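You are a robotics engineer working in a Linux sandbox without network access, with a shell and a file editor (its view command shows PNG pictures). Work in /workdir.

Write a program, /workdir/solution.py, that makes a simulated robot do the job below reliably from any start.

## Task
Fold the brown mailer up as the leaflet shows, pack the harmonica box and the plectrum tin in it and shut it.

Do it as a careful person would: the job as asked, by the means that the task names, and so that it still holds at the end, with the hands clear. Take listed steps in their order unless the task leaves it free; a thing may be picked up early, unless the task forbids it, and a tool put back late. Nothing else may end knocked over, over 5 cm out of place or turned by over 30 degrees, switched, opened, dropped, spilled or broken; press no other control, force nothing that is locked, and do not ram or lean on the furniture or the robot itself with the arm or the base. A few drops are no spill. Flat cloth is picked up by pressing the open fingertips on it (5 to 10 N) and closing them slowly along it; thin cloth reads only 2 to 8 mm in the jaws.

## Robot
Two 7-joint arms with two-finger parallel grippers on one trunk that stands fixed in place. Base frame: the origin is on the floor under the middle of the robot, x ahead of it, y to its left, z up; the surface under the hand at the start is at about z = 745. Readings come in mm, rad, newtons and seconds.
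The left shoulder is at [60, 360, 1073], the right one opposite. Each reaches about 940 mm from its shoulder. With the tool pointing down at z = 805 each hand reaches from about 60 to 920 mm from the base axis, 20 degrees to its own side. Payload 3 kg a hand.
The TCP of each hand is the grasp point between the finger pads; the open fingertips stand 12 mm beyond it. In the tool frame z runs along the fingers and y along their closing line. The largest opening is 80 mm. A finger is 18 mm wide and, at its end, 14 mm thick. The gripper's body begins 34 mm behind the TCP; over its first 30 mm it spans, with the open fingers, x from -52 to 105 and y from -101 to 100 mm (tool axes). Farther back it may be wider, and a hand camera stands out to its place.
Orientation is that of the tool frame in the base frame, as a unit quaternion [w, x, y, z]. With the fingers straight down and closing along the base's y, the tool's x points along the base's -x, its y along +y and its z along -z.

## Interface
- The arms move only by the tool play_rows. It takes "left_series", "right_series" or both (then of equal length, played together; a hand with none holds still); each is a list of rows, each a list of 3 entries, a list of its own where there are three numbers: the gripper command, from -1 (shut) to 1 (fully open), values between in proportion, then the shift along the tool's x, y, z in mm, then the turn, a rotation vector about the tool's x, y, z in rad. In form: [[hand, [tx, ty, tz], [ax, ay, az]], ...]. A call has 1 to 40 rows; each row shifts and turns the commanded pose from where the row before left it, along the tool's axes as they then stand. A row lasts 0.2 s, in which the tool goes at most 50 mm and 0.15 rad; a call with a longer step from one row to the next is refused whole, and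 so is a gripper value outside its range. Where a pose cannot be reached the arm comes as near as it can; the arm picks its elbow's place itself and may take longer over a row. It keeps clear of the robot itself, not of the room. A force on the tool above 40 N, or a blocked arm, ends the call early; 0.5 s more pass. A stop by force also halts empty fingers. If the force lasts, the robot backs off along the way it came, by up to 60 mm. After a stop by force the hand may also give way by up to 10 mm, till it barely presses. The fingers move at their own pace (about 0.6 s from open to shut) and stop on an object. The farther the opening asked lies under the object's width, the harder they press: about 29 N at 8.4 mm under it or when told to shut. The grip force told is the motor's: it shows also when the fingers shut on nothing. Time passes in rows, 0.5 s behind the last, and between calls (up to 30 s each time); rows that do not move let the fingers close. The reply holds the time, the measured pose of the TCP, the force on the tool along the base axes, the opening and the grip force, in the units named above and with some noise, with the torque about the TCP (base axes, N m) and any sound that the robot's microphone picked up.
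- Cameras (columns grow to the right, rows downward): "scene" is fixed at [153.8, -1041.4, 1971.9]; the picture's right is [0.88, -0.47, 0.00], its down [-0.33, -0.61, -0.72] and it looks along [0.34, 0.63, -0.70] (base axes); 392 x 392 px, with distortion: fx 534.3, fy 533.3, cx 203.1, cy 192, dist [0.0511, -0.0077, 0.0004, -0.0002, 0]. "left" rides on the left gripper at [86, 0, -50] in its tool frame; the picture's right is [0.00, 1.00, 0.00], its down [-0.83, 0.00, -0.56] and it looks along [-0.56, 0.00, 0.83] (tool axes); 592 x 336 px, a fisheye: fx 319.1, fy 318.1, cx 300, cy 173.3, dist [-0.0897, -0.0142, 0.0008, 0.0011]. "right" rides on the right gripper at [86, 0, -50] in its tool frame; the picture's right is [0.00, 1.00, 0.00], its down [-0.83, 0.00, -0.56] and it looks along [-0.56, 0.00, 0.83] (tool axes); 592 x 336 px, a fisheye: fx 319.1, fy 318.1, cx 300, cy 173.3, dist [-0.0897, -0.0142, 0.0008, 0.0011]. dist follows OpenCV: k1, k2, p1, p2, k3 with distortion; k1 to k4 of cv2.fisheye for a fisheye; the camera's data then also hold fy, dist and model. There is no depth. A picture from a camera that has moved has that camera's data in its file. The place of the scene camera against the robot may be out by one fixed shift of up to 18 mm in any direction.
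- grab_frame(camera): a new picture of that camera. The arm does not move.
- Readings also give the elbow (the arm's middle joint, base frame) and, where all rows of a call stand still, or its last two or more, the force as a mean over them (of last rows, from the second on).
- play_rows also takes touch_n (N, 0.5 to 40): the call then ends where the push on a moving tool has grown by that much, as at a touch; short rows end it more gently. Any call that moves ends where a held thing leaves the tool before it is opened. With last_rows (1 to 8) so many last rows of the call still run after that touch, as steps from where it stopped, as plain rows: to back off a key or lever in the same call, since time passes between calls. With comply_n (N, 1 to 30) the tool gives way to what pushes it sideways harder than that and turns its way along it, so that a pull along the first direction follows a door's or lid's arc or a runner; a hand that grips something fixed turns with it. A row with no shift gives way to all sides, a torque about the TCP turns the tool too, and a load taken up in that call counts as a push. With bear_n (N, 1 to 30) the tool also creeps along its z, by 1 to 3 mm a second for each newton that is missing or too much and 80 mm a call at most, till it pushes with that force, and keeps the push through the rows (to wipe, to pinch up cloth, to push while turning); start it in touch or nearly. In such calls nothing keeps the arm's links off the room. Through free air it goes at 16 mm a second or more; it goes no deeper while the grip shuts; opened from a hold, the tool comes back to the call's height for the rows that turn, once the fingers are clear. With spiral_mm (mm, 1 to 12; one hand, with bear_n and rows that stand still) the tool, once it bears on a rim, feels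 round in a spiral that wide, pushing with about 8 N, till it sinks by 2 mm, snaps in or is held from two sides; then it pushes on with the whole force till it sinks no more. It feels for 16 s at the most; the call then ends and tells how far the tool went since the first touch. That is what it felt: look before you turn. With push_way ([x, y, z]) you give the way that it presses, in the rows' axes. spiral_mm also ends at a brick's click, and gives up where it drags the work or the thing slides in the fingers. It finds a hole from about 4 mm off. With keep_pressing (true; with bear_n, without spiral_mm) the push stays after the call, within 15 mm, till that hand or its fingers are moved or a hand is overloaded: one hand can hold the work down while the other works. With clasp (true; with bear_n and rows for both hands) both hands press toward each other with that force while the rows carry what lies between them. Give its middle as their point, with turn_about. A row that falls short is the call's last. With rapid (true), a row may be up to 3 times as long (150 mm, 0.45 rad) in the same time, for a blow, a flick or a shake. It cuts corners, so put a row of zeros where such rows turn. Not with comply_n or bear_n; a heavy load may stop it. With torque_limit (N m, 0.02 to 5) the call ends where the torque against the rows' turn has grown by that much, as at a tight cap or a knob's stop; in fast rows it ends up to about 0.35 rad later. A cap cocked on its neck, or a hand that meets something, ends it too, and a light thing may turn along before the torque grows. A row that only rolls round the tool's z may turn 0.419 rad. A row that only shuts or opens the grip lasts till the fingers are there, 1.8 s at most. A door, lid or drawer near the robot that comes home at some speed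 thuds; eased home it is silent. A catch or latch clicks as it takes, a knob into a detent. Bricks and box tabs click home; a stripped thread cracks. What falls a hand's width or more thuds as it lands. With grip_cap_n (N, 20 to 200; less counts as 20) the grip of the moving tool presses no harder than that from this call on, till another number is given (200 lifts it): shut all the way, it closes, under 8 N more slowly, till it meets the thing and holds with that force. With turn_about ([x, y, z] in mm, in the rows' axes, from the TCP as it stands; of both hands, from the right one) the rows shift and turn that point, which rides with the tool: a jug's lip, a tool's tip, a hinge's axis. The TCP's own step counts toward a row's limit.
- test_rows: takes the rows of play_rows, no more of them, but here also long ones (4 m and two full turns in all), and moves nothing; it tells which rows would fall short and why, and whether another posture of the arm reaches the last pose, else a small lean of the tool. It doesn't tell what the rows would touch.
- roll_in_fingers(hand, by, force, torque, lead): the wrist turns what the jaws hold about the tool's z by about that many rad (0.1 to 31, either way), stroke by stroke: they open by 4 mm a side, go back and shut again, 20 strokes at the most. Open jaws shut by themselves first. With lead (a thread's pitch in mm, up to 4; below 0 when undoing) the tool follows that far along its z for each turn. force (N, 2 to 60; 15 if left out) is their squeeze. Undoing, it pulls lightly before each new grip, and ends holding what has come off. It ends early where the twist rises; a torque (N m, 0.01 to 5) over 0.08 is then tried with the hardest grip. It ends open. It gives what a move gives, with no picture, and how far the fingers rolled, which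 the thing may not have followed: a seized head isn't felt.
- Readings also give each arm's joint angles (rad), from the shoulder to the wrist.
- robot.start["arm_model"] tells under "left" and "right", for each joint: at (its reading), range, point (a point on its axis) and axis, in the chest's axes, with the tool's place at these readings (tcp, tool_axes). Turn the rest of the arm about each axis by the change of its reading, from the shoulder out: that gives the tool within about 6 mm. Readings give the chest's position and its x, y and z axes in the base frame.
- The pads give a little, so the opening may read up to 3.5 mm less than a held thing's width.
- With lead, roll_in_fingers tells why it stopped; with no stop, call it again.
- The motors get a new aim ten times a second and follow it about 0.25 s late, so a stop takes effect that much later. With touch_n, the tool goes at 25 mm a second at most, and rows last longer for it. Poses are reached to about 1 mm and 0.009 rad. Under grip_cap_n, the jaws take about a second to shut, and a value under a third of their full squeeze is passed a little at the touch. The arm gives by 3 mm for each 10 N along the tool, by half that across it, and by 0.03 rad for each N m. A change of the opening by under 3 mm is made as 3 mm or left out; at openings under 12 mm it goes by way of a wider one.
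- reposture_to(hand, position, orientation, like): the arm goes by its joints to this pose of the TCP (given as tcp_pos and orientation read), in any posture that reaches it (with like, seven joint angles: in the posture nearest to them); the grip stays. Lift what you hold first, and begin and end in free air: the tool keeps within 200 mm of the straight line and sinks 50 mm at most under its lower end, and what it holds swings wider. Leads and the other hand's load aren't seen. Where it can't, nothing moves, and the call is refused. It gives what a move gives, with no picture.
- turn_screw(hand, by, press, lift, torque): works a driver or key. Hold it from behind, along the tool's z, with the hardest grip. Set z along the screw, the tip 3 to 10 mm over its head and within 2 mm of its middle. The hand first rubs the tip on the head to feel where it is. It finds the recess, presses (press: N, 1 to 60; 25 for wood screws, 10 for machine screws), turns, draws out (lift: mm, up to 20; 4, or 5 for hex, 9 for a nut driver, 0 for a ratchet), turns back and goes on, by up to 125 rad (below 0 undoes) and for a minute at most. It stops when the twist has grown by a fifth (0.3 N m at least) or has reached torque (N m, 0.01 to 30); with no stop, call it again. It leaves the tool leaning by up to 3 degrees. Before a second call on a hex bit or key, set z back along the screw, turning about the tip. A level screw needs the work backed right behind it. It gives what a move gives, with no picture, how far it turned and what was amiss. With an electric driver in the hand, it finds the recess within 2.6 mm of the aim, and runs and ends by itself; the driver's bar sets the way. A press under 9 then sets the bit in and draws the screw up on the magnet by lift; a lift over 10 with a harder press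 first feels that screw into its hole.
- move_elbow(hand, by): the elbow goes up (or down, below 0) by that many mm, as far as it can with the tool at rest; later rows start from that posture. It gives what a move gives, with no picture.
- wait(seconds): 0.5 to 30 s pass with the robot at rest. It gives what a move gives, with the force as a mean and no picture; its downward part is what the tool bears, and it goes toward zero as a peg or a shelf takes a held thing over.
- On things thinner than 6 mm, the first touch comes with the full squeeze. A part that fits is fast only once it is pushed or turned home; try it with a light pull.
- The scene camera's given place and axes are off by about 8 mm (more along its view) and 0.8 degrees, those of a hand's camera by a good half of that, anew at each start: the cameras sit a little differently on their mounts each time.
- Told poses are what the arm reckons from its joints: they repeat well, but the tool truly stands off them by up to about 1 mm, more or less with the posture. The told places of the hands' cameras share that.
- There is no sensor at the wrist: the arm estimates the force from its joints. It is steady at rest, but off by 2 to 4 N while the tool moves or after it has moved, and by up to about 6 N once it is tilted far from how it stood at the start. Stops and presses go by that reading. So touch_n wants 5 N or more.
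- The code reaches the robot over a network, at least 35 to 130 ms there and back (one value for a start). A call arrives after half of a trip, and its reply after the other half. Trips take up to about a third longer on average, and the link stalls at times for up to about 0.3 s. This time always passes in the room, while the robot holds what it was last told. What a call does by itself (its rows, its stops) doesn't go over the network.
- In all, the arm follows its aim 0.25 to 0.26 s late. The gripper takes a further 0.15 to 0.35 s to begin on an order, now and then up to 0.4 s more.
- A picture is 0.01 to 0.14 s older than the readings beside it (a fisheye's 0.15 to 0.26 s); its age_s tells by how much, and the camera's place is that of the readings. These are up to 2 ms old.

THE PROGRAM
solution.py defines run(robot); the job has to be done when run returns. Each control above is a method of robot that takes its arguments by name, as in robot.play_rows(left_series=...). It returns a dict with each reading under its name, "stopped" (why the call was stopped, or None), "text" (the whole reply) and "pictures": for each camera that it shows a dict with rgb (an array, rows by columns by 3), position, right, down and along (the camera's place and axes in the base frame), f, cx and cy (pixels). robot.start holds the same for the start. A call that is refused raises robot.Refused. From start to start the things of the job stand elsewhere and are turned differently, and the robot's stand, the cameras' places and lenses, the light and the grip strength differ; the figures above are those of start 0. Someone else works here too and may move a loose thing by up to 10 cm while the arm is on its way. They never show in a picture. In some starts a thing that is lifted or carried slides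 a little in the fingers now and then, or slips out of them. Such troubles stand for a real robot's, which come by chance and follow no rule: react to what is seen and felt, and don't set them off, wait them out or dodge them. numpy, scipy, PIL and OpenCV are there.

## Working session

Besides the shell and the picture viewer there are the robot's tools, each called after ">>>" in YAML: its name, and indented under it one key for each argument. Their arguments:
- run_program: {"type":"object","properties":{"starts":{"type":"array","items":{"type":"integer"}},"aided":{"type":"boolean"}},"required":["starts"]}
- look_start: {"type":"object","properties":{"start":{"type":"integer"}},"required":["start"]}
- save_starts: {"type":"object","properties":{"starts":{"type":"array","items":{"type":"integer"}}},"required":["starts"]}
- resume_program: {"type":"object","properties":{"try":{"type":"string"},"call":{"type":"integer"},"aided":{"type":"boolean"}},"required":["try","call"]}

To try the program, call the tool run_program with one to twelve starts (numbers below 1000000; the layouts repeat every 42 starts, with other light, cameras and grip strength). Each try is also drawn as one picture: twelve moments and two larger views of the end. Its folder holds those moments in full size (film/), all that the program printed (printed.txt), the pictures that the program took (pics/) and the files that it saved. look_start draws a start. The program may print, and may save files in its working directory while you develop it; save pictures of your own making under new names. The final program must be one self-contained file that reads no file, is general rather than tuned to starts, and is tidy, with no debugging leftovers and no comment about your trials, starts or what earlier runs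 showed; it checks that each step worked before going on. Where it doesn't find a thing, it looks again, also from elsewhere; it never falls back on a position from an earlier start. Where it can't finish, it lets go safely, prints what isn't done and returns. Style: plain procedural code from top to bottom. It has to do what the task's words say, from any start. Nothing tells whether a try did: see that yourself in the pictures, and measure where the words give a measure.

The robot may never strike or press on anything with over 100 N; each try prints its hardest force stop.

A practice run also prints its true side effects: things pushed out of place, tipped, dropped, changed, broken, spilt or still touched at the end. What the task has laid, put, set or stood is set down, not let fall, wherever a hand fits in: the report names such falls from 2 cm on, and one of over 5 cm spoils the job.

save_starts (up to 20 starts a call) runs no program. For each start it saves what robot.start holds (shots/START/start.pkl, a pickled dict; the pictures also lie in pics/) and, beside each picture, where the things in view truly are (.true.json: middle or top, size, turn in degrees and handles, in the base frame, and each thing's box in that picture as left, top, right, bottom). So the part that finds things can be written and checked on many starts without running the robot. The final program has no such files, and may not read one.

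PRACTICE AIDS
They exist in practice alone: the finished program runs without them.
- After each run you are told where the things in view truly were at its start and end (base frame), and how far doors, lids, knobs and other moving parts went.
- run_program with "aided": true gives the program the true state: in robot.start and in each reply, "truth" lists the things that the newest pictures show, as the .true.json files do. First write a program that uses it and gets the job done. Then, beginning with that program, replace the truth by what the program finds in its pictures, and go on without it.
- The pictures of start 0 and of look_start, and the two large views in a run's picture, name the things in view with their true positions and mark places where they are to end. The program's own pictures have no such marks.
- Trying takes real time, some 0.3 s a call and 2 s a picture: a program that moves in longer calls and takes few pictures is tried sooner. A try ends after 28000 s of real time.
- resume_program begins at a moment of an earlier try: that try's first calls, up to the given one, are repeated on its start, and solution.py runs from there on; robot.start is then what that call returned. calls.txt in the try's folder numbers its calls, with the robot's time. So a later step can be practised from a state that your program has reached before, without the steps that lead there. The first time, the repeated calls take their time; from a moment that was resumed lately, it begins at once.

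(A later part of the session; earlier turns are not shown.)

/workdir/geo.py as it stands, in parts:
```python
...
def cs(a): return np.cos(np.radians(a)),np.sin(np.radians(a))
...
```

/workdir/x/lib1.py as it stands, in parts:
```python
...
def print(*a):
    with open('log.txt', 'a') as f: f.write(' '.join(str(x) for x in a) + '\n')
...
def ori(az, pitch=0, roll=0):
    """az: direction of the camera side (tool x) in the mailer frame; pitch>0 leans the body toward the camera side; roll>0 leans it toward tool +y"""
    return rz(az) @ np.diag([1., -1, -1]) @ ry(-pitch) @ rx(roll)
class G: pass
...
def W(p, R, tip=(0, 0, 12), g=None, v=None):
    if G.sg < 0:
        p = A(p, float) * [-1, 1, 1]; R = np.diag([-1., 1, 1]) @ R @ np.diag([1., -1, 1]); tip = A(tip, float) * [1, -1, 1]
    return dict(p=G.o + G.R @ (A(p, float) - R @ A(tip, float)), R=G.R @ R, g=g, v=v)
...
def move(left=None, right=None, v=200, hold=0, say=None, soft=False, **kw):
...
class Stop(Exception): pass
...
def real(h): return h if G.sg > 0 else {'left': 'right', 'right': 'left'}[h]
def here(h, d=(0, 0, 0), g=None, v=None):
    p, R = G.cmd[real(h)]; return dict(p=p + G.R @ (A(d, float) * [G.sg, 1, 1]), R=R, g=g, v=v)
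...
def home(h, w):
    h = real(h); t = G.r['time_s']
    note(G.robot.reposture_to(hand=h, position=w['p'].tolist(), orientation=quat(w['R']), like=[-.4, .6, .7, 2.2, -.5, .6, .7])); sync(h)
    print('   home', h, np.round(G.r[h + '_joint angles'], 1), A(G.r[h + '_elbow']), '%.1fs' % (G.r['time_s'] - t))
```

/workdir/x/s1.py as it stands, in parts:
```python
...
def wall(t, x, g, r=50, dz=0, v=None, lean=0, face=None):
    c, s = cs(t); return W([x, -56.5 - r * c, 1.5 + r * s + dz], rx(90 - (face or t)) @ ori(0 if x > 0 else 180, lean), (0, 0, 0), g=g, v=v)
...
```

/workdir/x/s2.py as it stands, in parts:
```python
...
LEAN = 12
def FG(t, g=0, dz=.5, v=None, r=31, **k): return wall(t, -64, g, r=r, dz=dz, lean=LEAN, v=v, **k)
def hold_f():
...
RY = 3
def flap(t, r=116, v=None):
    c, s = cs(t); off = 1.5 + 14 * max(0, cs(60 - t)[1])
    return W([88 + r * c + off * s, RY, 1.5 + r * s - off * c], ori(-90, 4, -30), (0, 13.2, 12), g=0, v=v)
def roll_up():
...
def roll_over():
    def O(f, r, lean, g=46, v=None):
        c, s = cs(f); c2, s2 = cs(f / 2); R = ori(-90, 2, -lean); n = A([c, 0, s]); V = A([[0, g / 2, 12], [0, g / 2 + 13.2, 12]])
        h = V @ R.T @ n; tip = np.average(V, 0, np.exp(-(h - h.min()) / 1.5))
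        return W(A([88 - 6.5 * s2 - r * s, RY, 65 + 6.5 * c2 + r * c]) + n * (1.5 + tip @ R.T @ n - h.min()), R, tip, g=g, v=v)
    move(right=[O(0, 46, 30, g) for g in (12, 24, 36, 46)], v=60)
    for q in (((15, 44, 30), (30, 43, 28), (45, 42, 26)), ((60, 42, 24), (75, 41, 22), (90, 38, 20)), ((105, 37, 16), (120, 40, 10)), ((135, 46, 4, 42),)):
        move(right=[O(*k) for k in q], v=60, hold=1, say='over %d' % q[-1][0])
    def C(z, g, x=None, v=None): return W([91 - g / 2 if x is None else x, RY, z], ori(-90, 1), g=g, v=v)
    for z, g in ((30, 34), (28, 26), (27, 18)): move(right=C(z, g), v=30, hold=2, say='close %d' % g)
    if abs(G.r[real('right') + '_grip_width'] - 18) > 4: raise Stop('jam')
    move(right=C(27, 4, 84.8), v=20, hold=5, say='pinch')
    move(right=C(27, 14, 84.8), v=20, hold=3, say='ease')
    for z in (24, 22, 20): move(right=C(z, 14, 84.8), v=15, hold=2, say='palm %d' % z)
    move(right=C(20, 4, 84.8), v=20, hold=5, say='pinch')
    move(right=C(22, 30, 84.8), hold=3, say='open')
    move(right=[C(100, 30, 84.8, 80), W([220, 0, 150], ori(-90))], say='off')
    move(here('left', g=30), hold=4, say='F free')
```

View /workdir/runs/032_start198/film.png

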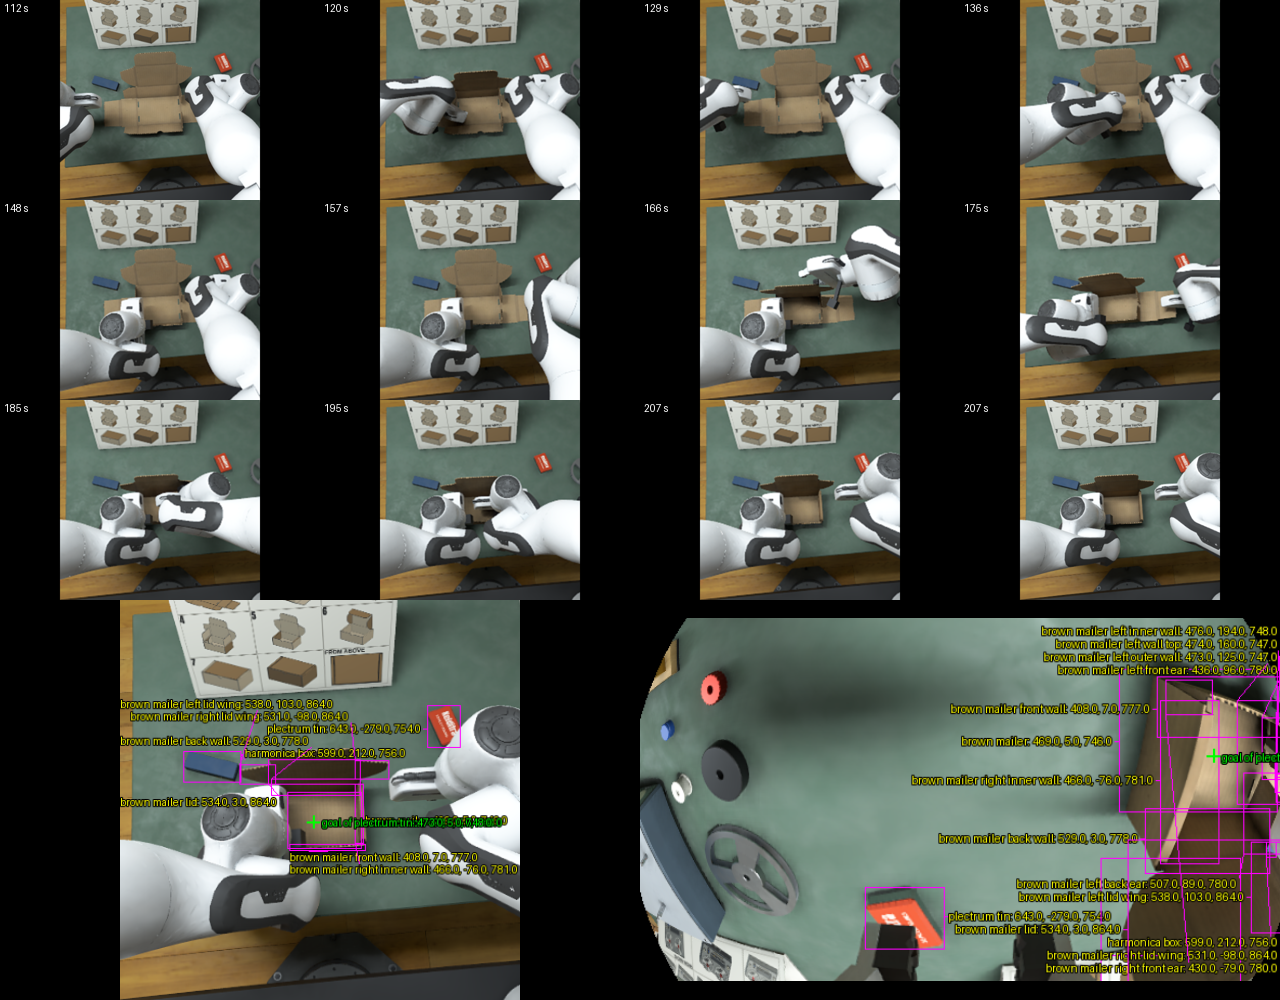

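```bash
cd /workdir; python3 - <<'E'
import pickle
rec=pickle.load(open('runs/032_start198/rec.pkl','rb'))
for i in (29,30,35,38):
    T=rec[i]['T']
    for k in ('brown mailer','right outer wall','right wall top','right inner wall'): print(i,T[k])
E
cat > x/s9.py <<'E'
def probe():
    def C(z, g, x=84.8, v=None): return W([x, RY, z], ori(-90, 1), g=g, v=v)
    r = move(right=C(20, 4), v=20, hold=5, say='pinch'); print(r['text']); print(list(r))
    r = move(right=C(22, 30), hold=3, say='open'); print([k for k in r['text'].split('\n') if not k.startswith(('left_', 'right_'))])
    move(right=[C(80, 30, v=80), C(80, 0)], hold=3, say='up')
    for z in (70, 66, 64, 62, 60):
        r = move(right=C(z, 0, 84.8), v=15, hold=2, say='top %d' % z); print([k for k in r['text'].split('\n') if not k.startswith(('left_', 'right_'))])
    move(right=[C(100, 0, v=80)], hold=2, say='off')
E
./go probe
```

```text
29 {'name': 'brown mailer', 'centre': [469.0, 5.0, 747.0], 'size': [176.0, 113.0, 3.0], 'yaw': -92.0, 'tilt': 0, 'foot_top_z': [745.0, 748.0]}
29 {'name': 'brown mailer right outer wall', 'centre': [465.0, -84.0, 778.0], 'moves': 'turns', 'axis': [-1.0, 0.04, 0.0], 'pivot': [465.0, -84.0, 747.0], 'now': 89.0, 'shut_open': [90.0, 0.0]}
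29 {'name': 'brown mailer right wall top', 'centre': [466.0, -81.0, 810.0], 'moves': 'turns', 'axis': [-1.0, 0.04, 0.0], 'pivot': [465.0, -85.0, 810.0], 'now': 89.1, 'shut_open': [90.0, 0.0]}
29 {'name': 'brown mailer right inner wall', 'centre': [466.0, -69.0, 780.0], 'handles': [[466.0, -62.0, 758.0]], 'moves': 'turns', 'axis': [-1.0, 0.04, 0.0], 'pivot': [466.0, -78.0, 810.0], 'now': 75.2, 'shut_open': [90.0, 0.0]}
30 {'name': 'brown mailer', 'centre': [469.0, 3.0, 747.0], 'size': [176.0, 113.0, 3.0], 'yaw': -92.0, 'tilt': 0, 'foot_top_z': [745.0, 748.0]}
30 {'name': 'brown mailer right outer wall', 'centre': [466.0, -85.0, 778.0], 'moves': 'turns', 'axis': [-1.0, 0.04, 0.0], 'pivot': [466.0, -85.0, 747.0], 'now': 89.2, 'shut_open': [90.0, 0.0]}
30 {'name': 'brown mailer right wall top', 'centre': [466.0, -82.0, 810.0], 'moves': 'turns', 'axis': [-1.0, 0.04, 0.0], 'pivot': [465.0, -86.0, 809.0], 'now': 77.9, 'shut_open': [90.0, 0.0]}
30 {'name': 'brown mailer right inner wall', 'centre': [466.0, -73.0, 781.0], 'handles': [[466.0, -68.0, 758.0]], 'moves': 'turns', 'axis': [-1.0, 0.04, 0.0], 'pivot': [466.0, -79.0, 811.0], 'now': 91.5, 'shut_open': [90.0, 0.0]}
35 {'name': 'brown mailer', 'centre': [469.0, 5.0, 746.0], 'size': [176.0, 113.0, 3.0], 'yaw': -92.0, 'tilt': 0, 'foot_top_z': [745.0, 748.0]}
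35 {'name': 'brown mailer right outer wall', 'centre': [465.0, -84.0, 778.0], 'moves': 'turns', 'axis': [-1.0, 0.04, 0.0], 'pivot': [465.0, -84.0, 746.0], 'now': 90.3, 'shut_open': [90.0, 0.0]}
35 {'name': 'brown mailer right wall top', 'centre': [465.0, -80.0, 811.0], 'moves': 'turns', 'axis': [-1.0, 0.04, 0.0], 'pivot': [465.0, -83.0, 810.0], 'now': 70.5, 'shut_open': [90.0, 0.0]}
35 {'name': 'brown mailer right inner wall', 'centre': [466.0, -77.0, 781.0], 'handles': [[466.0, -77.0, 757.0]], 'moves': 'turns', 'axis': [-1.0, 0.04, 0.0], 'pivot': [466.0, -77.0, 812.0], 'now': 109.6, 'shut_open': [90.0, 0.0]}
38 {'name': 'brown mailer', 'centre': [469.0, 5.0, 746.0], 'size': [176.0, 113.0, 3.0], 'yaw': -92.0, 'tilt': 0, 'foot_top_z': [745.0, 748.0]}
38 {'name': 'brown mailer right outer wall', 'centre': [465.0, -84.0, 778.0], 'moves': 'turns', 'axis': [-1.0, 0.04, 0.0], 'pivot': [465.0, -84.0, 747.0], 'now': 89.9, 'shut_open': [90.0, 0.0]}
38 {'name': 'brown mailer right wall top', 'centre': [466.0, -80.0, 811.0], 'moves': 'turns', 'axis': [-1.0, 0.04, 0.0], 'pivot': [465.0, -84.0, 810.0], 'now': 69.5, 'shut_open': [90.0, 0.0]}
38 {'name': 'brown mailer right inner wall', 'centre': [466.0, -76.0, 781.0], 'handles': [[466.0, -76.0, 758.0]], 'moves': 'turns', 'axis': [-1.0, 0.04, 0.0], 'pivot': [466.0, -77.0, 812.0], 'now': 109.2, 'shut_open': [90.0, 0.0]}
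```

>>> resume_program:
  try: "032_start198"
  call: 93
  aided: true

```text
start 198: the program ran to its end; ended at 214 s after 9 calls; force stops 0; side effects: band mailer front is still touched; band mailer flap is still touched; picture: runs/033_start198/film.png
truly, at the start (base frame, mm): brown mailer middle [469.0, 6.0, 746.0], turned -92.0 degrees; harmonica box middle [598.0, 214.0, 756.0], turned -112.0 degrees; brown mailer inside top [473.0, 6.0, 748.0], turned -92.0 degrees; plectrum tin middle [643.0, -279.0, 754.0], turned -165.0 degrees; brown mailer right inner wall middle [462.0, -183.0, 746.0], turned to 0.0 degrees (shut 90.0, open 0.0); brown mailer left lid wing middle [647.0, 100.0, 746.0], turned to 0.0 degrees (shut 90.0, open 0.0); brown mailer right wall top middle [463.0, -149.0, 746.0], turned to -0.0 degrees (shut 90.0, open 0.0); brown mailer left back ear middle [559.0, 113.0, 746.0], turned to 0.0 degrees (shut 90.0, open 0.0); brown mailer right outer wall middle [465.0, -114.0, 746.0], turned to -0.0 degrees (shut 90.0, open 0.0); brown mailer left inner wall middle [475.0, 195.0, 746.0], turned to 0.0 degrees (shut 90.0, open 0.0); reel nut middle [390.0, -405.0, 752.0], turned -90.0 degrees; brown mailer left wall top middle [474.0, 161.0, 746.0], turned to 0.0 degrees (shut 90.0, open 0.0); reel table middle [465.0, -420.0, 752.0], turned -90.0 degrees; brown mailer right front ear middle [378.0, -101.0, 746.0], turned to -0.0 degrees (shut 90.0, open 0.0); brown mailer left outer wall middle [473.0, 126.0, 746.0], turned to -0.0 degrees (shut 90.0, open 0.0); brown mailer right back ear middle [552.0, -107.0, 746.0], turned to 0.0 degrees (shut 90.0, open 0.0)
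truly, at the end (base frame, mm): brown mailer middle [469.0, 5.0, 746.0], turned -92.0 degrees; harmonica box middle [599.0, 212.0, 756.0], turned -110.0 degrees; brown mailer inside top [473.0, 5.0, 748.0], turned -92.0 degrees; plectrum tin middle [643.0, -279.0, 754.0], turned -165.0 degrees; brown mailer left front ear middle [441.0, 96.0, 776.0], turned to 78.2 degrees (shut 90.0, open 0.0); brown mailer right wall top middle [466.0, -80.0, 810.0], turned to 90.3 degrees (shut 90.0, open 0.0); brown mailer right lid wing middle [523.0, -98.0, 865.0], turned to -0.2 degrees (shut 90.0, open 0.0); brown mailer front wall middle [413.0, 7.0, 778.0], turned to 91.2 degrees (shut 90.0, open 0.0); brown mailer right inner wall middle [466.0, -77.0, 778.0], turned to 89.1 degrees (shut 90.0, open 0.0); brown mailer right outer wall middle [466.0, -84.0, 778.0], turned to 89.6 degrees (shut 90.0, open 0.0); brown mailer right back ear middle [498.0, -82.0, 778.0], turned to 89.5 degrees (shut 90.0, open 0.0); brown mailer right front ear middle [435.0, -79.0, 776.0], turned to 89.5 degrees (shut 90.0, open 0.0); brown mailer left outer wall middle [473.0, 125.0, 747.0], turned to 0.6 degrees (shut 90.0, open 0.0); brown mailer left back ear middle [504.0, 89.0, 778.0], turned to 88.3 degrees (shut 90.0, open 0.0); brown mailer lid middle [526.0, 3.0, 864.0], turned to 3.7 degrees (shut 90.0, open 0.0); brown mailer left wall top middle [474.0, 159.0, 747.0], turned to -0.0 degrees (shut 90.0, open 0.0)
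truly, parts that move: brown mailer right inner wall turns from 90 (shut) to 0 (open) degrees: 0 at the start, 0 to 100 on the way, 89.1 at the end; brown mailer left lid wing turns from 90 (shut) to 0 (open) degrees: 0 at the start, 0 to 0 on the way, 0 at the end; brown mailer right wall top turns from 90 (shut) to 0 (open) degrees: -0 at the start, -0.1 to 90.7 on the way, 90.3 at the end; brown mailer left back ear turns from 90 (shut) to 0 (open) degrees: 0 at the start, -1.2 to 171.9 on the way, 88.3 at the end; brown mailer right outer wall turns from 90 (shut) to 0 (open) degrees: -0 at the start, -1.3 to 90.4 on the way, 89.6 at the end; brown mailer left inner wall turns from 90 (shut) to 0 (open) degrees: 0 at the start, 0 to 0.1 on the way, 0.1 at the end; brown mailer left wall top turns from 90 (shut) to 0 (open) degrees: 0 at the start, -0.1 to 0 on the way, -0 at the end; brown mailer right front ear turns from 90 (shut) to 0 (open) degrees: -0 at the start, -0 to 90.1 on the way, 89.5 at the end
```

```bash
cd /workdir; ./lg
```

```text
== /workdir/runs/033_start198
   !! ['heard: click, click']
0 201s pinch |r F1,-3,18 e0,0,3 w9.6 elb271,-230 > F=91 B=87 lfe=78 rfe=90 lbe=88 rbe=90 ro=90 rt=80 ri=100
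time_s: 200.9
left_tcp_pos: [415.5, 71.1, 778.5]
left_orientation: [0.06, 0.716, 0.69, -0.085]
left_wrist_force: [-0.9, -3.6, 7.2]
left_mean force: [-0.87, -2.67, 6.1]
left_wrist_torque: [0.45, -0.3, 0.05]
left_grip_width: 2.9
left_gripper_force: 23.1
left_joint angles: [0.314, 0.405, 0.356, 2.543, 0.386, 0.138, -1.353]
left_elbow: [237.1, 271.9, 1333.0]
right_tcp_pos: [469.2, -80.8, 779.5]
right_orientation: [0.008, 0.017, 1.0, -0.002]
right_wrist_force: [-3.5, -0.9, 17.6]
right_mean force: [-3.29, -1.04, 17.53]
right_wrist_torque: [-0.05, -0.08, -0.23]
right_grip_width: 9.6
right_gripper_force: 15.0
right_joint angles: [0.709, 0.436, -0.093, 2.391, 0.091, 0.307, 0.574]
right_elbow: [222.9, -230.0, 1324.9]
right joints allow a turn about the tool's z of: [0.524, -5.061]
chest position: [-0.4, -0.1, 1073.0]
chest axes: [[1.0, 0.0, 0.0004], [0.0, 1.0, 0.0], [-0.0004, 0.0, 1.0]]
heard: click, click
['stopped', 'text', 'time_s', 'left_tcp_pos', 'left_orientation', 'left_wrist_force', 'left_mean force', 'left_wrist_torque', 'left_grip_width', 'left_gripper_force', 'left_joint angles', 'left_elbow', 'right_tcp_pos', 'right_orientation', 'right_wrist_force', 'right_mean force', 'right_wrist_torque', 'right_grip_width', 'right_gripper_force', 'right_joint angles', 'right_elbow', "right joints allow a turn about the tool's z of", 'chest position', 'chest axes', 'heard', 'truth', 'pictures']
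1 202s open |r F-1,-1,7 elb271,-229 > rt=86 ri=94
['time_s: 202.3', "right joints allow a turn about the tool's z of: [0.524, -5.061]", 'chest position: [-0.2, -0.1, 1073.0]', 'chest axes: [[1.0, 0.0, 0.0002], [0.0, 1.0, 0.0], [-0.0002, 0.0, 1.0]]']
2 205s up |r F-1,1,-1 e1,0,-4 > L=4
3 207s top 70 |r F0,-1,5 e0,0,-3 > 
['time_s: 207.0', "right joints allow a turn about the tool's z of: [1.571, -5.061]", 'chest position: [-0.1, -0.1, 1073.0]', 'chest axes: [[1.0, 0.0, 0.0001], [0.0, 1.0, 0.0], [-0.0001, 0.0, 1.0]]']
4 208s top 66 |r F0,-4,13 > 
['time_s: 208.4', "right joints allow a turn about the tool's z of: [1.396, -5.061]", 'chest position: [-0.3, -0.1, 1073.0]', 'chest axes: [[1.0, 0.0, 0.0003], [0.0, 1.0, 0.0], [-0.0003, 0.0, 1.0]]']
5 210s top 64 |r F2,-5,18 > 
['time_s: 209.6', "right joints allow a turn about the tool's z of: [1.396, -5.061]", 'chest position: [-0.4, -0.1, 1073.0]', 'chest axes: [[1.0, 0.0, 0.0004], [0.0, 1.0, 0.0], [-0.0004, 0.0, 1.0]]']
6 211s top 62 |r F3,-6,23 e0,0,4 > rt=89 ri=90
['time_s: 210.8', "right joints allow a turn about the tool's z of: [1.222, -5.061]", 'chest position: [-0.5, -0.1, 1073.0]', 'chest axes: [[1.0, 0.0, 0.0005], [0.0, 1.0, 0.0], [-0.0005, 0.0, 1.0]]']
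7 212s top 60 |r F3,-7,25 e0,0,6 > 
['time_s: 211.9', "right joints allow a turn about the tool's z of: [1.222, -5.061]", 'chest position: [-0.6, -0.2, 1073.1]', 'chest axes: [[1.0, 0.0, 0.0006], [0.0, 1.0, 0.0], [-0.0006, 0.0, 1.0]]']
8 214s off |r F0,-1,-1 e0,0,-5 > 
#### end probe 1 t=213.5 F=91 B=88 lfe=78 rfe=90 lbe=88 rbe=90 ro=90 rt=90 ri=89 L=4
```

```bash
cd /workdir
rm x/s9.py; python3 - <<'E'
s=open('x/s2.py').read()
s=s.replace("def FG(t, g=0, dz=.5, v=None, r=31, **k): return wall(t, -64, g, r=r, dz=dz, lean=LEAN, v=v, **k)",
"def FG(t, g=0, dz=.5, v=None, r=31, **k): return wall(t, -64 if G.sg > 0 else -58, g, r=r if G.sg > 0 else r + 8, dz=dz, lean=LEAN, v=v, **k)")
i=s.index("    move(right=C(27, 4, 84.8), v=20, hold=5, say='pinch')")
s=s[:i]+'''def latch():
    def C(z, g, v=None): return W([84.8, RY, z], ori(-90, 1), g=g, v=v)
    clicks = 0
    for z in (23, 21, 24, 20):
        r = move(right=C(z, 0), v=30, hold=5, say='pinch %d' % z); clicks += str(r.get('heard')).count('click')
        if G.r[real('right') + '_grip_width'] < 12: break
        move(right=C(z, 24), hold=2)
    else: raise Stop('jam')
    move(right=C(z, 14), hold=2)
    for z in (18, 15, 13, 11, 9):
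        if clicks >= 2: break
        r = move(right=C(z, 14), v=20, hold=1, say='palm %d' % z); clicks += str(r.get('heard')).count('click')
    move(right=[C(24, 30, 30), C(24.1, 30, .3), C(100, 30, 100), W([220, 0, 150], ori(-90))], say='off')
def free_f():
    move(here('left', g=30), hold=3, say='F free')
    move([here('left', (-8, 0, 70), v=120), W([-160, -30, 170], ori(-135, 10)), W([-280, 0, 150], ori(-90))])
def hold_f2():
    home('right', W([280, 0, 150], ori(-90))); home('left', W([-260, 0, 180], ori(-90)))
    move([W([-160, -30, 170], ori(-135, 10)), FG(85, 36, r=30, dz=70), FG(85, 36, r=30, v=80)], hold=1, say='at F')
    move(FG(85, r=30), hold=4, say='grip'); move(FG(92, r=30, v=30), hold=1, say='F92')
'''
open('x/s2.py','w').write(s)
E
python3 dry.py 469 5 free_f hold_f2- roll_up- roll_over- latch- free_f- 2>&1 | tail -30; cat dry.py | head -60
```

```text
free_f
hold_f2-
   home left [-0.8 -0.2  1.1  2.7  0.3  0.6 -0. ] [ 103.   299.5 1390.9] 0.0s
   home right [-0.8 -0.3  1.1  2.6  0.4  0.7 -0. ] [  73.9 -274.4 1387.7] 0.0s
roll_up-
roll_over-
   over 120 hands=7.53@2
   over 135 hands=5.50@1
   close 34 hands=6.92@0
   close 26 hands=7.41@0
   close 18 hands=8.34@0
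latch-
   pinch 23 hands=9.39@0
   palm 18 hands=8.79@1
   palm 15 hands=8.77@0
   palm 13 hands=8.93@0
   palm 11 hands=9.31@0
   palm 9 hands=8.73@0
   off hands=8.78@1
free_f-
"""dry.py x y stage...: runs solution stages on a kinematic stand-in; reports joint limits, hand gap, arm gap"""
import sys,os,glob; sys.path.insert(0,'/workdir'); os.chdir('/tmp')
from kin import *
import geo
def segd(a,b,c,d):
    t=np.linspace(0,1,6)[:,None]; return np.linalg.norm((a+t*(b-a))[:,None]-(c+t*(d-c))[None],axis=-1).min()
class Fake:
    Refused=Exception
    def __init__(s,c):
        s.q={h:MD[h][0].copy() for h in MD}; s.P={h:fk(h,s.q[h])[:2] for h in MD}; s.g={h:80 for h in MD}; s.t=0; s.c=list(c)+[746]; s.w=[]; s.start=s.rep()
    def rep(s):
        r=dict(time_s=s.t,stopped=None,text='',truth=[dict(name='brown mailer',centre=s.c,yaw=-90,tilt=0)])
        for h in MD:
            q=Rot.from_matrix(s.P[h][1]).as_quat(); r.update({h+'_tcp_pos':s.P[h][0],h+'_orientation':np.roll(q,1),h+'_wrist_force':[0,0,0],h+'_grip_width':s.g[h],h+'_joint angles':s.q[h],h+'_elbow':fk(h,s.q[h])[2][3]})
        return r
    def grab_frame(s,camera): return dict(pictures={camera:None})
    def reposture_to(s,hand,position,orientation,like):
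        s.P[hand]=(A(position),Rot.from_quat(np.roll(orientation,-1)).as_matrix()); s.q[hand]=ik(hand,*s.P[hand],A(like))[0]; return s.rep()
    def wait(s,seconds): return s.rep()
    def play_rows(s,**k):
        rows={h:k[h+'_series'] for h in MD if h+'_series' in k}
        for i in range(len(next(iter(rows.values())))):
            s.t+=.2; w=[]
            for h in rows:
                g,d,a=rows[h][i]; p,R=s.P[h]; s.P[h]=(p+R@A(d),R@Rot.from_rotvec(a).as_matrix()); s.g[h]=round(40*g+40)
                s.q[h],e=ik(h,*s.P[h],s.q[h],14); rg=MD[h][1]; m=np.minimum(s.q[h]-rg[:,0],rg[:,1]-s.q[h])
                s.w.append((h[0]+'j',m.min(),m.argmin()+1,i)); s.w.append(('err',-e,h[0],i))
            pts={h:fk(h,s.q[h])[2] for h in MD}; L={h:[(pts[h][3],pts[h][5]),(pts[h][5],pts[h][6]),(pts[h][6],s.P[h][0]-s.P[h][1][:,2]*100)] for h in MD}
            s.w.append(('arms',segd(*L['left'][0],*L['right'][0]),'',i))
            if np.linalg.norm(s.P['left'][0]-s.P['right'][0])<300: s.w.append(('hands',handgap(*[(*s.P[h],s.g[h]) for h in MD]),'',i))
        return s.rep()
src=''.join(open(f).read() for f in ['/workdir/x/lib1.py']+sorted(glob.glob('/workdir/x/s?.py'))); ns={}; exec(src,ns)
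rb=Fake((float(sys.argv[1]),float(sys.argv[2]))); NOM=dict(B=26,F=64,L=0,T=0)
def status(say='',hands=None):
    out=[]
    for k,lim in (('lj',.15),('rj',.15),('err',-4),('arms',250),('hands',20)):
        v=[x for x in rb.w if x[0]==k]
        if v and min(x[1] for x in v)<lim: x=min(v,key=lambda x:x[1]); out.append('%s%s=%.2f@%d'%(k,x[2],x[1],x[3]))
    if out: print('  ',say,' '.join(out))
    rb.w=[]
ns.update(elbow=lambda *a:None,status=status,need=lambda *a:None,ang=lambda k:NOM.get(k,90),print=print)
ns['init'](rb)
for a in sys.argv[3:]:
    if a[0].isdigit(): rb.c[:2]=map(float,a.split(',')); ns['note'](rb.rep()); continue
    if a[:3]=='ear': NOM['B']=70
    print(a); ns['G'].sg=-1 if a[-1]=='-' else 1; ns['frame'](); ns[a.rstrip('-')](); status('end')
```

```bash
cd /workdir; sed -i 's/-64 if G.sg > 0 else -58/-64 if G.sg > 0 else -63/' x/s2.py; ./go latch free_f hold_f2- roll_up- roll_over- latch- free_f-
```

```text
(no output)
```

>>> resume_program:
  try: "032_start198"
  call: 88
  aided: true

```text
start 198: the program ran to its end; ended at 201 s after 6 calls; force stops 1, the hardest at 40 N; side effects: band mailer front is still touched; band mailer right roll is still touched; picture: runs/034_start198/film.png
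truly, at the start (base frame, mm): brown mailer middle [469.0, 6.0, 746.0], turned -92.0 degrees; harmonica box middle [598.0, 214.0, 756.0], turned -112.0 degrees; brown mailer inside top [473.0, 6.0, 748.0], turned -92.0 degrees; plectrum tin middle [643.0, -279.0, 754.0], turned -165.0 degrees; brown mailer right inner wall middle [462.0, -183.0, 746.0], turned to 0.0 degrees (shut 90.0, open 0.0); brown mailer left lid wing middle [647.0, 100.0, 746.0], turned to 0.0 degrees (shut 90.0, open 0.0); brown mailer right wall top middle [463.0, -149.0, 746.0], turned to -0.0 degrees (shut 90.0, open 0.0); brown mailer left back ear middle [559.0, 113.0, 746.0], turned to 0.0 degrees (shut 90.0, open 0.0); brown mailer right outer wall middle [465.0, -114.0, 746.0], turned to -0.0 degrees (shut 90.0, open 0.0); brown mailer left inner wall middle [475.0, 195.0, 746.0], turned to 0.0 degrees (shut 90.0, open 0.0); reel nut middle [390.0, -405.0, 752.0], turned -90.0 degrees; brown mailer left wall top middle [474.0, 161.0, 746.0], turned to 0.0 degrees (shut 90.0, open 0.0); reel table middle [465.0, -420.0, 752.0], turned -90.0 degrees; brown mailer right front ear middle [378.0, -101.0, 746.0], turned to -0.0 degrees (shut 90.0, open 0.0); brown mailer left outer wall middle [473.0, 126.0, 746.0], turned to -0.0 degrees (shut 90.0, open 0.0); brown mailer right back ear middle [552.0, -107.0, 746.0], turned to 0.0 degrees (shut 90.0, open 0.0)
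truly, at the end (base frame, mm): brown mailer middle [469.0, 5.0, 747.0], turned -92.0 degrees; harmonica box middle [599.0, 212.0, 756.0], turned -110.0 degrees; brown mailer inside top [473.0, 4.0, 748.0], turned -92.0 degrees; plectrum tin middle [643.0, -279.0, 754.0], turned -165.0 degrees; brown mailer right outer wall middle [465.0, -84.0, 778.0], turned to 89.9 degrees (shut 90.0, open 0.0); brown mailer right inner wall middle [466.0, -77.0, 781.0], turned to 109.1 degrees (shut 90.0, open 0.0); brown mailer right back ear middle [501.0, -82.0, 780.0], turned to 89.5 degrees (shut 90.0, open 0.0); brown mailer right wall top middle [466.0, -80.0, 811.0], turned to 69.5 degrees (shut 90.0, open 0.0); brown mailer right front ear middle [435.0, -79.0, 776.0], turned to 89.5 degrees (shut 90.0, open 0.0); brown mailer left front ear middle [441.0, 96.0, 776.0], turned to 78.2 degrees (shut 90.0, open 0.0); brown mailer front wall middle [413.0, 7.0, 778.0], turned to 90.8 degrees (shut 90.0, open 0.0); brown mailer left outer wall middle [474.0, 124.0, 747.0], turned to 0.7 degrees (shut 90.0, open 0.0); brown mailer left back ear middle [508.0, 89.0, 780.0], turned to 88.4 degrees (shut 90.0, open 0.0); brown mailer back wall middle [529.0, 2.0, 778.0], turned to 82.9 degrees (shut 90.0, open 0.0); brown mailer right lid wing middle [530.0, -98.0, 864.0], turned to 0.0 degrees (shut 90.0, open 0.0); brown mailer left wall top middle [475.0, 159.0, 747.0], turned to -0.0 degrees (shut 90.0, open 0.0)
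truly, parts that move: brown mailer right inner wall turns from 90 (shut) to 0 (open) degrees: 0 at the start, 0 to 110.3 on the way, 109.1 at the end; brown mailer left lid wing turns from 90 (shut) to 0 (open) degrees: 0 at the start, 0 to 0 on the way, 0 at the end; brown mailer right wall top turns from 90 (shut) to 0 (open) degrees: -0 at the start, -0.1 to 90.7 on the way, 69.5 at the end; brown mailer left back ear turns from 90 (shut) to 0 (open) degrees: 0 at the start, -1.2 to 171.9 on the way, 88.4 at the end; brown mailer right outer wall turns from 90 (shut) to 0 (open) degrees: -0 at the start, -1.3 to 90.4 on the way, 89.9 at the end; brown mailer left inner wall turns from 90 (shut) to 0 (open) degrees: 0 at the start, 0 to 0.1 on the way, 0.1 at the end; brown mailer left wall top turns from 90 (shut) to 0 (open) degrees: 0 at the start, -0.1 to 0 on the way, -0 at the end; brown mailer right front ear turns from 90 (shut) to 0 (open) degrees: -0 at the start, -0 to 90 on the way, 89.5 at the end
```

```bash
cd /workdir; ./lg
```

```text
== /workdir/runs/034_start198
0 194s pinch 23 |r F-4,-2,9 e-3,0,4 w18.7 elb270,-233 > F=91 B=84 lfe=78 rfe=90 lbe=89 rbe=89 ro=89 rt=86 ri=80
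1 198s pinch 21 |r F3,-4,11 e1,1,4 w9.1 elb270,-231 > rt=70 ri=110
   !! ['stopped in row 2 (right hand): the force on the tool passed its limit at 40 N (the readings are from']
2 200s stopped palm 18 |r F1,0,0 e2,0,4 elb270,-229 > 
STOP stopped in row 2 (right hand): the force on the tool passed 
```

```bash
cd /workdir
python3 - <<'E'
s=open('x/s2.py').read()
i=s.index("def latch():"); j=s.index("def free_f")
s=s[:i]+'''def latch():
    def C(z, g, v=None): return W([84.8, RY, z], ori(-90, 1), g=g, v=v)
    def L(x, z, g, b=20): return W([x, RY, z], ori(-90, 1, b), g=g)
    clicks = 0
    move(right=[L(84, 27, 30, 10), L(88, 25, 38)], v=60, hold=1, say='lean')
    for k in range(3):
        r = move(right=L(92, 24, 0), v=15, hold=4, say='pinch'); clicks += str(r.get('heard')).count('click')
        if G.r[real('right') + '_grip_width'] < 28: break
        move(right=L(89, 24, 38), hold=2)
    else: raise Stop('jam')
    move(right=[L(88, 25, 21, 10), C(24, 14)], v=50, hold=2, say='upright')
    for z in (16, 14, 12):
        for g in (14, 4, 14):
            if clicks >= 2: break
            r = move(right=C(z, g), v=8, hold=3, say='palm %d g%d' % (z, g)); clicks += str(r.get('heard')).count('click')
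    move(right=[C(24, 30, 30), C(24.1, 30, .3), C(100, 30, 100), W([220, 0, 150], ori(-90))], say='off')
    if clicks < 2: raise Stop('no click')
'''+s[j:]
open('x/s2.py','w').write(s)
E
python3 dry.py 469 5 free_f hold_f2- roll_up- roll_over- latch- free_f- 2>&1 | tail -12;  ./go latch free_f hold_f2- roll_up- roll_over- latch- free_f-
```

```text
   palm 14 g4 hands=10.54@0
   palm 14 g14 hands=10.54@0
   palm 12 g14 hands=10.67@0
   palm 12 g4 hands=10.89@0
   palm 12 g14 hands=10.89@0
   off hands=10.16@0
Traceback (most recent call last):
  File "/workdir/dry.py", line 46, in <module>
    print(a); ns['G'].sg=-1 if a[-1]=='-' else 1; ns['frame'](); ns[a.rstrip('-')](); status('end')
                                                                 ~~~~~~~~~~~~~~~~~^^
  File "<string>", line 251, in latch
Stop: no click
```

```bash
cd /workdir; sed -i "s/r=dict(time_s=s.t,stopped=None,text=''/r=dict(time_s=s.t,heard='click',stopped=None,text=''/" dry.py; python3 dry.py 469 5 free_f hold_f2- roll_up- roll_over- latch- free_f- 2>&1 | tail -12
```

```text
   over 120 hands=10.36@2
   over 135 hands=6.52@1
   close 34 hands=7.30@0
   close 26 hands=8.65@0
   close 18 hands=9.49@0
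latch-
   lean hands=2.17@5
   pinch hands=3.38@0
   upright hands=7.83@2
   palm 16 g14 hands=10.15@2
   off hands=10.23@0
free_f-
```

```bash
cd /workdir; sed -i 's/^RY = 3/RY = 7/' x/s2.py; python3 dry.py 469 5 free_f hold_f2- roll_up- roll_over- latch- free_f- 2>&1 | tail -8;  ./go latch free_f hold_f2- roll_up- roll_over- latch- free_f-
```

```text
   close 18 hands=13.33@0
latch-
   lean hands=2.04@5
   pinch hands=3.51@0
   upright hands=8.74@0
   palm 16 g14 hands=13.88@2
   off hands=13.94@0
free_f-
```

>>> resume_program:
  try: "032_start198"
  call: 88
  aided: true

```text
start 198: the program ran to its end; ended at 247 s after 28 calls; force stops 1, the hardest at 47 N; side effects: band mailer front is still touched; band mailer left dust is still touched; band mailer left inner is still touched; picture: runs/035_start198/film.png
truly, at the start (base frame, mm): brown mailer middle [469.0, 6.0, 746.0], turned -92.0 degrees; harmonica box middle [598.0, 214.0, 756.0], turned -112.0 degrees; brown mailer inside top [473.0, 6.0, 748.0], turned -92.0 degrees; plectrum tin middle [643.0, -279.0, 754.0], turned -165.0 degrees; brown mailer right inner wall middle [462.0, -183.0, 746.0], turned to 0.0 degrees (shut 90.0, open 0.0); brown mailer left lid wing middle [647.0, 100.0, 746.0], turned to 0.0 degrees (shut 90.0, open 0.0); brown mailer right wall top middle [463.0, -149.0, 746.0], turned to -0.0 degrees (shut 90.0, open 0.0); brown mailer left back ear middle [559.0, 113.0, 746.0], turned to 0.0 degrees (shut 90.0, open 0.0); brown mailer right outer wall middle [465.0, -114.0, 746.0], turned to -0.0 degrees (shut 90.0, open 0.0); brown mailer left inner wall middle [475.0, 195.0, 746.0], turned to 0.0 degrees (shut 90.0, open 0.0); reel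 nut middle [390.0, -405.0, 752.0], turned -90.0 degrees; brown mailer left wall top middle [474.0, 161.0, 746.0], turned to 0.0 degrees (shut 90.0, open 0.0); reel table middle [465.0, -420.0, 752.0], turned -90.0 degrees; brown mailer right front ear middle [378.0, -101.0, 746.0], turned to -0.0 degrees (shut 90.0, open 0.0); brown mailer left outer wall middle [473.0, 126.0, 746.0], turned to -0.0 degrees (shut 90.0, open 0.0); brown mailer right back ear middle [552.0, -107.0, 746.0], turned to 0.0 degrees (shut 90.0, open 0.0)
truly, at the end (base frame, mm): brown mailer middle [481.0, -12.0, 747.0], turned -104.0 degrees; harmonica box middle [599.0, 212.0, 756.0], turned -110.0 degrees; brown mailer inside top [485.0, -13.0, 748.0], turned -104.0 degrees; plectrum tin middle [643.0, -279.0, 754.0], turned -165.0 degrees; brown mailer left wall top middle [502.0, 71.0, 812.0], turned to 45.4 degrees (shut 90.0, open 0.0); brown mailer left inner wall middle [496.0, 45.0, 833.0], turned to 7.1 degrees (shut 90.0, open 0.0); brown mailer left lid wing middle [542.0, 73.0, 861.0], turned to 31.1 degrees (shut 90.0, open 0.0); brown mailer right outer wall middle [460.0, -98.0, 779.0], turned to 89.6 degrees (shut 90.0, open 0.0); brown mailer left outer wall middle [503.0, 74.0, 779.0], turned to 90.4 degrees (shut 90.0, open 0.0); brown mailer front wall middle [427.0, 2.0, 778.0], turned to 91.1 degrees (shut 90.0, open 0.0); brown mailer left front ear middle [472.0, 78.0, 777.0], turned to 90.0 degrees (shut 90.0, open 0.0); brown mailer right wall top middle [461.0, -95.0, 810.0], turned to 84.3 degrees (shut 90.0, open 0.0); brown mailer left back ear middle [535.0, 62.0, 779.0], turned to 90.0 degrees (shut 90.0, open 0.0); brown mailer lid middle [531.0, -24.0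, 863.0], turned to 17.6 degrees (shut 90.0, open 0.0); brown mailer back wall middle [539.0, -26.0, 778.0], turned to 84.9 degrees (shut 90.0, open 0.0); brown mailer right lid wing middle [507.0, -121.0, 863.0], turned to -1.4 degrees (shut 90.0, open 0.0)
truly, parts that move: brown mailer right inner wall turns from 90 (shut) to 0 (open) degrees: 0 at the start, 0 to 111.5 on the way, 95 at the end; brown mailer left lid wing turns from 90 (shut) to 0 (open) degrees: 0 at the start, 0 to 34.7 on the way, 31.1 at the end; brown mailer right wall top turns from 90 (shut) to 0 (open) degrees: -0 at the start, -0 to 90.5 on the way, 84.3 at the end; brown mailer left back ear turns from 90 (shut) to 0 (open) degrees: 0 at the start, 0 to 90.1 on the way, 90 at the end; brown mailer right outer wall turns from 90 (shut) to 0 (open) degrees: -0 at the start, -0 to 90.4 on the way, 89.6 at the end; brown mailer left inner wall turns from 90 (shut) to 0 (open) degrees: 0 at the start, 0 to 13.2 on the way, 7.1 at the end; brown mailer left wall top turns from 90 (shut) to 0 (open) degrees: 0 at the start, -0.1 to 45.4 on the way, 45.4 at the end; brown mailer right front ear turns from 90 (shut) to 0 (open) degrees: -0 at the start, -0 to -0 on the way, -0 at the end
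```

```bash
cd /workdir; ./lg
```

```text
== /workdir/runs/035_start198
0 195s lean |r F-5,-1,3 elb270,-239 > F=91 B=84 lfe=78 lbe=89 ro=89 rt=90 ri=73 L=6
1 197s pinch |r F-3,-4,7 e-2,0,3 w15.1 elb270,-243 > rt=68 ri=112 M2,1,1 y0 t0
2 200s upright |r F0,-1,1 > ri=109
3 202s palm 16 g14 |r F2,-4,15 e0,1,6 > 
4 204s palm 16 g4 |r F5,-6,18 e0,1,6 w9.8 > ri=110
5 206s palm 16 g14 |r F1,-1,0 e1,1,6 > 
6 208s palm 14 g14 |r F5,-3,19 e0,1,8 > 
7 210s palm 14 g4 |r F4,-3,21 e0,1,8 w10.1 > 
8 212s palm 14 g14 |r F0,0,0 e1,1,8 > rt=72 ri=107
   !! ['heard: click, click']
9 214s palm 12 g14 |r F2,-3,20 e-1,1,9 > rt=83 ri=96
10 217s off |r F0,1,0 > B=88 L=4
#### end latch 1 t=216.9 F=91 B=88 lfe=78 lbe=87 ro=90 rt=84 ri=95 L=4
11 219s F free |l F0,-2,1 > 
#### end free_f 1 t=222.7 F=91 B=88 lfe=78 lbe=87 ro=90 rt=84 ri=95 L=4 T=1
   home left [-0.1 -0.1  0.2  2.6  0.   0.6  0.1] [ 120.   343.9 1393.9] 1.0s
   home right [ 0.2 -0.2  0.1  2.7  0.   0.7  0.3] [  84.1 -348.  1398.1] 1.1s
12 229s at F |r F1,0,1 > 
13 231s grip |r F1,0,1 w2.9 > L=6 M-1,-1,5 y0 t5
14 233s F92 |r F0,-2,1 w2.9 > 
#### end hold_f2 -1 t=232.8 F=91 B=88 lfe=78 lbe=87 ro=90 rt=84 ri=95 L=6 T=1
15 235s tilt |l F0,-3,0 |r F1,1,2 w2.9 >  M3,0,23 y0 t15
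16 236s under |l F-2,-3,0 >  M2,0,23 y0 t14
17 238s down |r F3,-1,2 w2.9 > lo=10 lt=10 li=9
18 239s up 45 |l F-1,-2,-1 > lfe=86 lo=35
19 241s up 90 |l F-1,-2,-1 > lfe=89 lbe=89 lo=84 lt=7 li=6
#### end roll_up -1 t=241.3 F=91 B=88 lfe=89 lbe=89 lo=84 lt=7 li=6 ro=90 rt=84 ri=95 L=6 T=1
20 244s over 45 |l F-11,-2,12 e-4,4,5 > lo=90 lt=16 li=13 L=9 lw=8 M6,3,0 y-4 t0
21 246s over 90 |l F-16,-5,30 e-6,5,14 > B=83 lt=45 L=21 lw=35 rw=-2 M16,11,1 y-12 t0
   !! ['stopped in row 2 (left hand): the force on the tool passed its limit at 47 N (the readings are from ']
22 247s stopped over 120 |l F-4,-1,12 e-8,9,36 > B=85 li=7 L=17 lw=31 M18,13,1 y-12 t0
STOP stopped in row 2 (left hand): the force on the tool passed i
```

```bash
cd /workdir; python3 - <<'E'
import pickle,numpy as np
from geo import cs
for run,ids in (('032',range(29,38)),('033',range(0,4)),('034',range(3)),('035',range(0,11))):
    rec=pickle.load(open('runs/%s_start198/rec.pkl'%run,'rb'))
    for i in ids:
        a=rec[i]['ang']; t=np.cumsum([a['ro'],a['rt'],a['ri']]); L=[63.5,6.5,64.2]
        x=88+sum(l*cs(k)[0] for l,k in zip(L,t)); z=1.5+sum(l*cs(k)[1] for l,k in zip(L,t)); r=rec[i]['r']
        print(run,rec[i]['say'],a['ro'],a['rt'],a['ri'],'tab %.1f %.1f'%(x,z),'w',r['right_grip_width'],r['right_gripper_force'],'Fz',r['right_wrist_force'][2],'tipz %.1f'%(r['right_tcp_pos'][2]-757))
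E
```

```text
032 close 18 89.0 89.1 75.2 tab 64.2 3.7 w 20.2 4.5 Fz 0.5 tipz 27.7
032 pinch 89.2 77.9 91.5 tab 69.9 3.5 w 15.8 18.5 Fz 3.3 tipz 28.3
032 ease 89.2 77.1 92.9 tab 70.5 3.5 w 16.1 5.4 Fz 2.2 tipz 28.3
032 palm 24 89.2 77.1 93.0 tab 70.7 3.4 w 16.1 5.5 Fz 7.6 tipz 27.8
032 palm 22 89.2 77.1 93.0 tab 70.7 3.4 w 16.3 5.6 Fz 8.7 tipz 26.6
032 palm 20 89.2 77.0 93.2 tab 70.8 3.4 w 16.6 5.9 Fz 10.5 tipz 25.0
032 pinch 90.3 70.5 109.6 tab 82.0 2.9 w 9.4 14.7 Fz 10.7 tipz 24.5
032 open 89.9 69.5 109.3 tab 80.6 3.1 w 30.2 0.1 Fz -0.4 tipz 22.3
032 off 89.9 69.5 109.2 tab 80.5 3.1 w 30.2 0.0 Fz -0.1 tipz 149.8
033 pinch 90.2 80.3 100.0 tab 81.9 1.9 w 9.6 15.0 Fz 17.6 tipz 22.5
033 open 89.6 85.8 93.5 tab 80.7 1.3 w 30.5 0.0 Fz 7.5 tipz 20.1
033 up 89.6 85.8 93.5 tab 80.7 1.3 w 0.0 15.7 Fz -1.0 tipz 76.1
033 top 70 89.6 85.9 93.4 tab 80.7 1.3 w 0.0 16.1 Fz 4.7 tipz 66.5
034 pinch 23 89.0 86.2 79.5 tab 65.7 3.6 w 18.7 19.9 Fz 9.5 tipz 27.4
034 pinch 21 90.3 69.7 110.3 tab 81.9 3.0 w 9.1 22.7 Fz 10.7 tipz 24.5
034 stopped palm 18 89.9 69.5 109.1 tab 80.3 3.1 w 14.2 0.0 Fz 0.1 tipz 22.1
035 lean 89.0 90.5 73.3 tab 63.6 3.7 w 38.4 1.7 Fz 3.3 tipz 26.0
035 pinch 90.4 68.5 111.5 tab 81.9 3.1 w 15.1 22.8 Fz 6.7 tipz 26.0
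035 upright 89.9 69.4 109.1 tab 80.2 3.1 w 13.7 0.1 Fz 0.8 tipz 24.0
035 palm 16 g14 89.8 69.9 108.5 tab 80.1 3.1 w 13.7 0.1 Fz 15.1 tipz 22.1
035 palm 16 g4 90.3 68.7 110.2 tab 80.7 3.1 w 9.8 14.0 Fz 17.7 tipz 21.9
035 palm 16 g14 89.9 69.4 109.3 tab 80.5 3.1 w 14.4 0.0 Fz -0.5 tipz 22.1
035 palm 14 g14 90.4 69.1 109.5 tab 80.3 3.1 w 14.4 0.1 Fz 19.2 tipz 22.0
035 palm 14 g4 90.2 68.9 109.7 tab 80.4 3.1 w 10.1 13.4 Fz 20.9 tipz 22.0
035 palm 14 g14 89.8 72.4 106.7 tab 80.8 2.8 w 14.4 0.1 Fz 0.2 tipz 22.1
035 palm 12 g14 90.4 83.2 96.4 tab 81.1 1.5 w 14.4 0.0 Fz 20.1 tipz 20.5
035 off 89.6 84.4 95.0 tab 80.9 1.5 w 30.2 0.0 Fz -0.4 tipz 150.7
```

```bash
cd /workdir
tail -22 runs/035_start198/calls.txt | tr '\n' ';'; python3 - <<'E'
s=open('x/s2.py').read()
s=s.replace('RY = 7','RY = -2').replace("ori(-90, 4, -30)","ori(-90, 9, -30)").replace("R = ori(-90, 2, -lean)","R = ori(-90, np.interp(f, [90, 135], [9, 5]), -lean)").replace("RY, z], ori(-90, 1), g=g, v=v)\n    for z, g in ((30","RY, z], ori(-90, 3), g=g, v=v)\n    for z, g in ((30")
i=s.index("def latch():"); j=s.index("def free_f")
s=s[:i]+'''def latch():
    def C(z, g, v=None): return W([84.8, RY, z], ori(-90, 2), g=g, v=v)
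    def L(x, z, g, b=15): return W([x, RY, z], ori(-90, 2, b), g=g)
    clicks = 0
    for z in (15, 13, 12):
        move(right=[L(84, 27, 28, 8), L(86, 26, 32)], v=60, say='lean')
        r = move(right=L(90, 25, 0), v=15, hold=4, say='pinch', soft=True); clicks += str(r.get('heard')).count('click')
        if G.r[real('right') + '_grip_width'] > 20: continue
        r = move(right=C(24, 4), v=50, hold=1, say='upright', soft=True); clicks += str(r.get('heard')).count('click')
        r = move(right=C(z, 4), v=8, hold=2, say='palm', soft=True); clicks += str(r.get('heard')).count('click')
        if clicks >= 2: break
    move(right=[C(24, 30, 30), C(24.1, 30, .3), C(100, 30, 100), W([220, 0, 150], ori(-90))], say='off')
    if clicks < 2: raise Stop('no click')
'''+s[j:]
open('x/s2.py','w').write(s)
E
python3 dry.py 469 5 free_f hold_f2- roll_up- roll_over- latch- 2>&1 | tail -12;  ./go roll_over- latch-
```

```text
95 207.9 s play_rows;96 209.7 s play_rows;97 212.4 s play_rows;98 214.0 s play_rows;99 216.9 s play_rows;100 219.2 s play_rows;101 222.7 s play_rows;102 223.7 s reposture_to;103 224.8 s reposture_to;104 229.0 s play_rows;105 231.2 s play_rows;106 232.8 s play_rows;107 234.7 s play_rows;108 235.9 s play_rows;109 237.7 s play_rows;110 239.3 s play_rows;111 241.3 s play_rows;112 242.7 s play_rows;113 244.2 s play_rows;114 246.0 s play_rows;115 247.0 s play_rows;116 247.1 s grab_frame;   over 90 hands=19.44@3
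   over 120 hands=5.42@2
   over 135 hands=2.00@1
   close 34 hands=0.89@1
   close 26 hands=1.78@0
   close 18 hands=3.37@0
latch-
   lean hands=1.35@0
   pinch hands=2.63@0
   upright hands=1.73@0
   palm hands=5.20@2
   off hands=5.20@0
```

```bash
cd /workdir; python3 - <<'E'
s=open('x/s2.py').read()
s=s.replace('RY = -2','RY = 3').replace("off * s, RY, 1.5","off * s, -4, 1.5").replace("np.interp(f, [90, 135], [9, 5])","np.interp(f, [75, 130], [9, 2])").replace("r * s, RY, 65","r * s, np.interp(f, [75, 130], [-4, RY]), 65").replace("ori(-90, 3), g=g, v=v)\n    for z, g in ((30","ori(-90, 1), g=g, v=v)\n    for z, g in ((30").replace("ori(-90, 2), g=g, v=v)","ori(-90, 1), g=g, v=v)").replace("ori(-90, 2, b)","ori(-90, 1, b)")
open('x/s2.py','w').write(s)
E
python3 dry.py 469 5 free_f hold_f2- roll_up- roll_over- latch- 2>&1 | tail -12;  ./go roll_up- roll_over- latch-
```

```text
   over 90 hands=19.77@3
   over 120 hands=8.54@2
   over 135 hands=6.17@0
   close 34 hands=7.30@0
   close 26 hands=8.65@0
   close 18 hands=9.49@0
latch-
   lean hands=7.76@1
   pinch hands=8.39@0
   upright hands=8.09@0
   palm hands=10.16@3
   off hands=10.17@0
```

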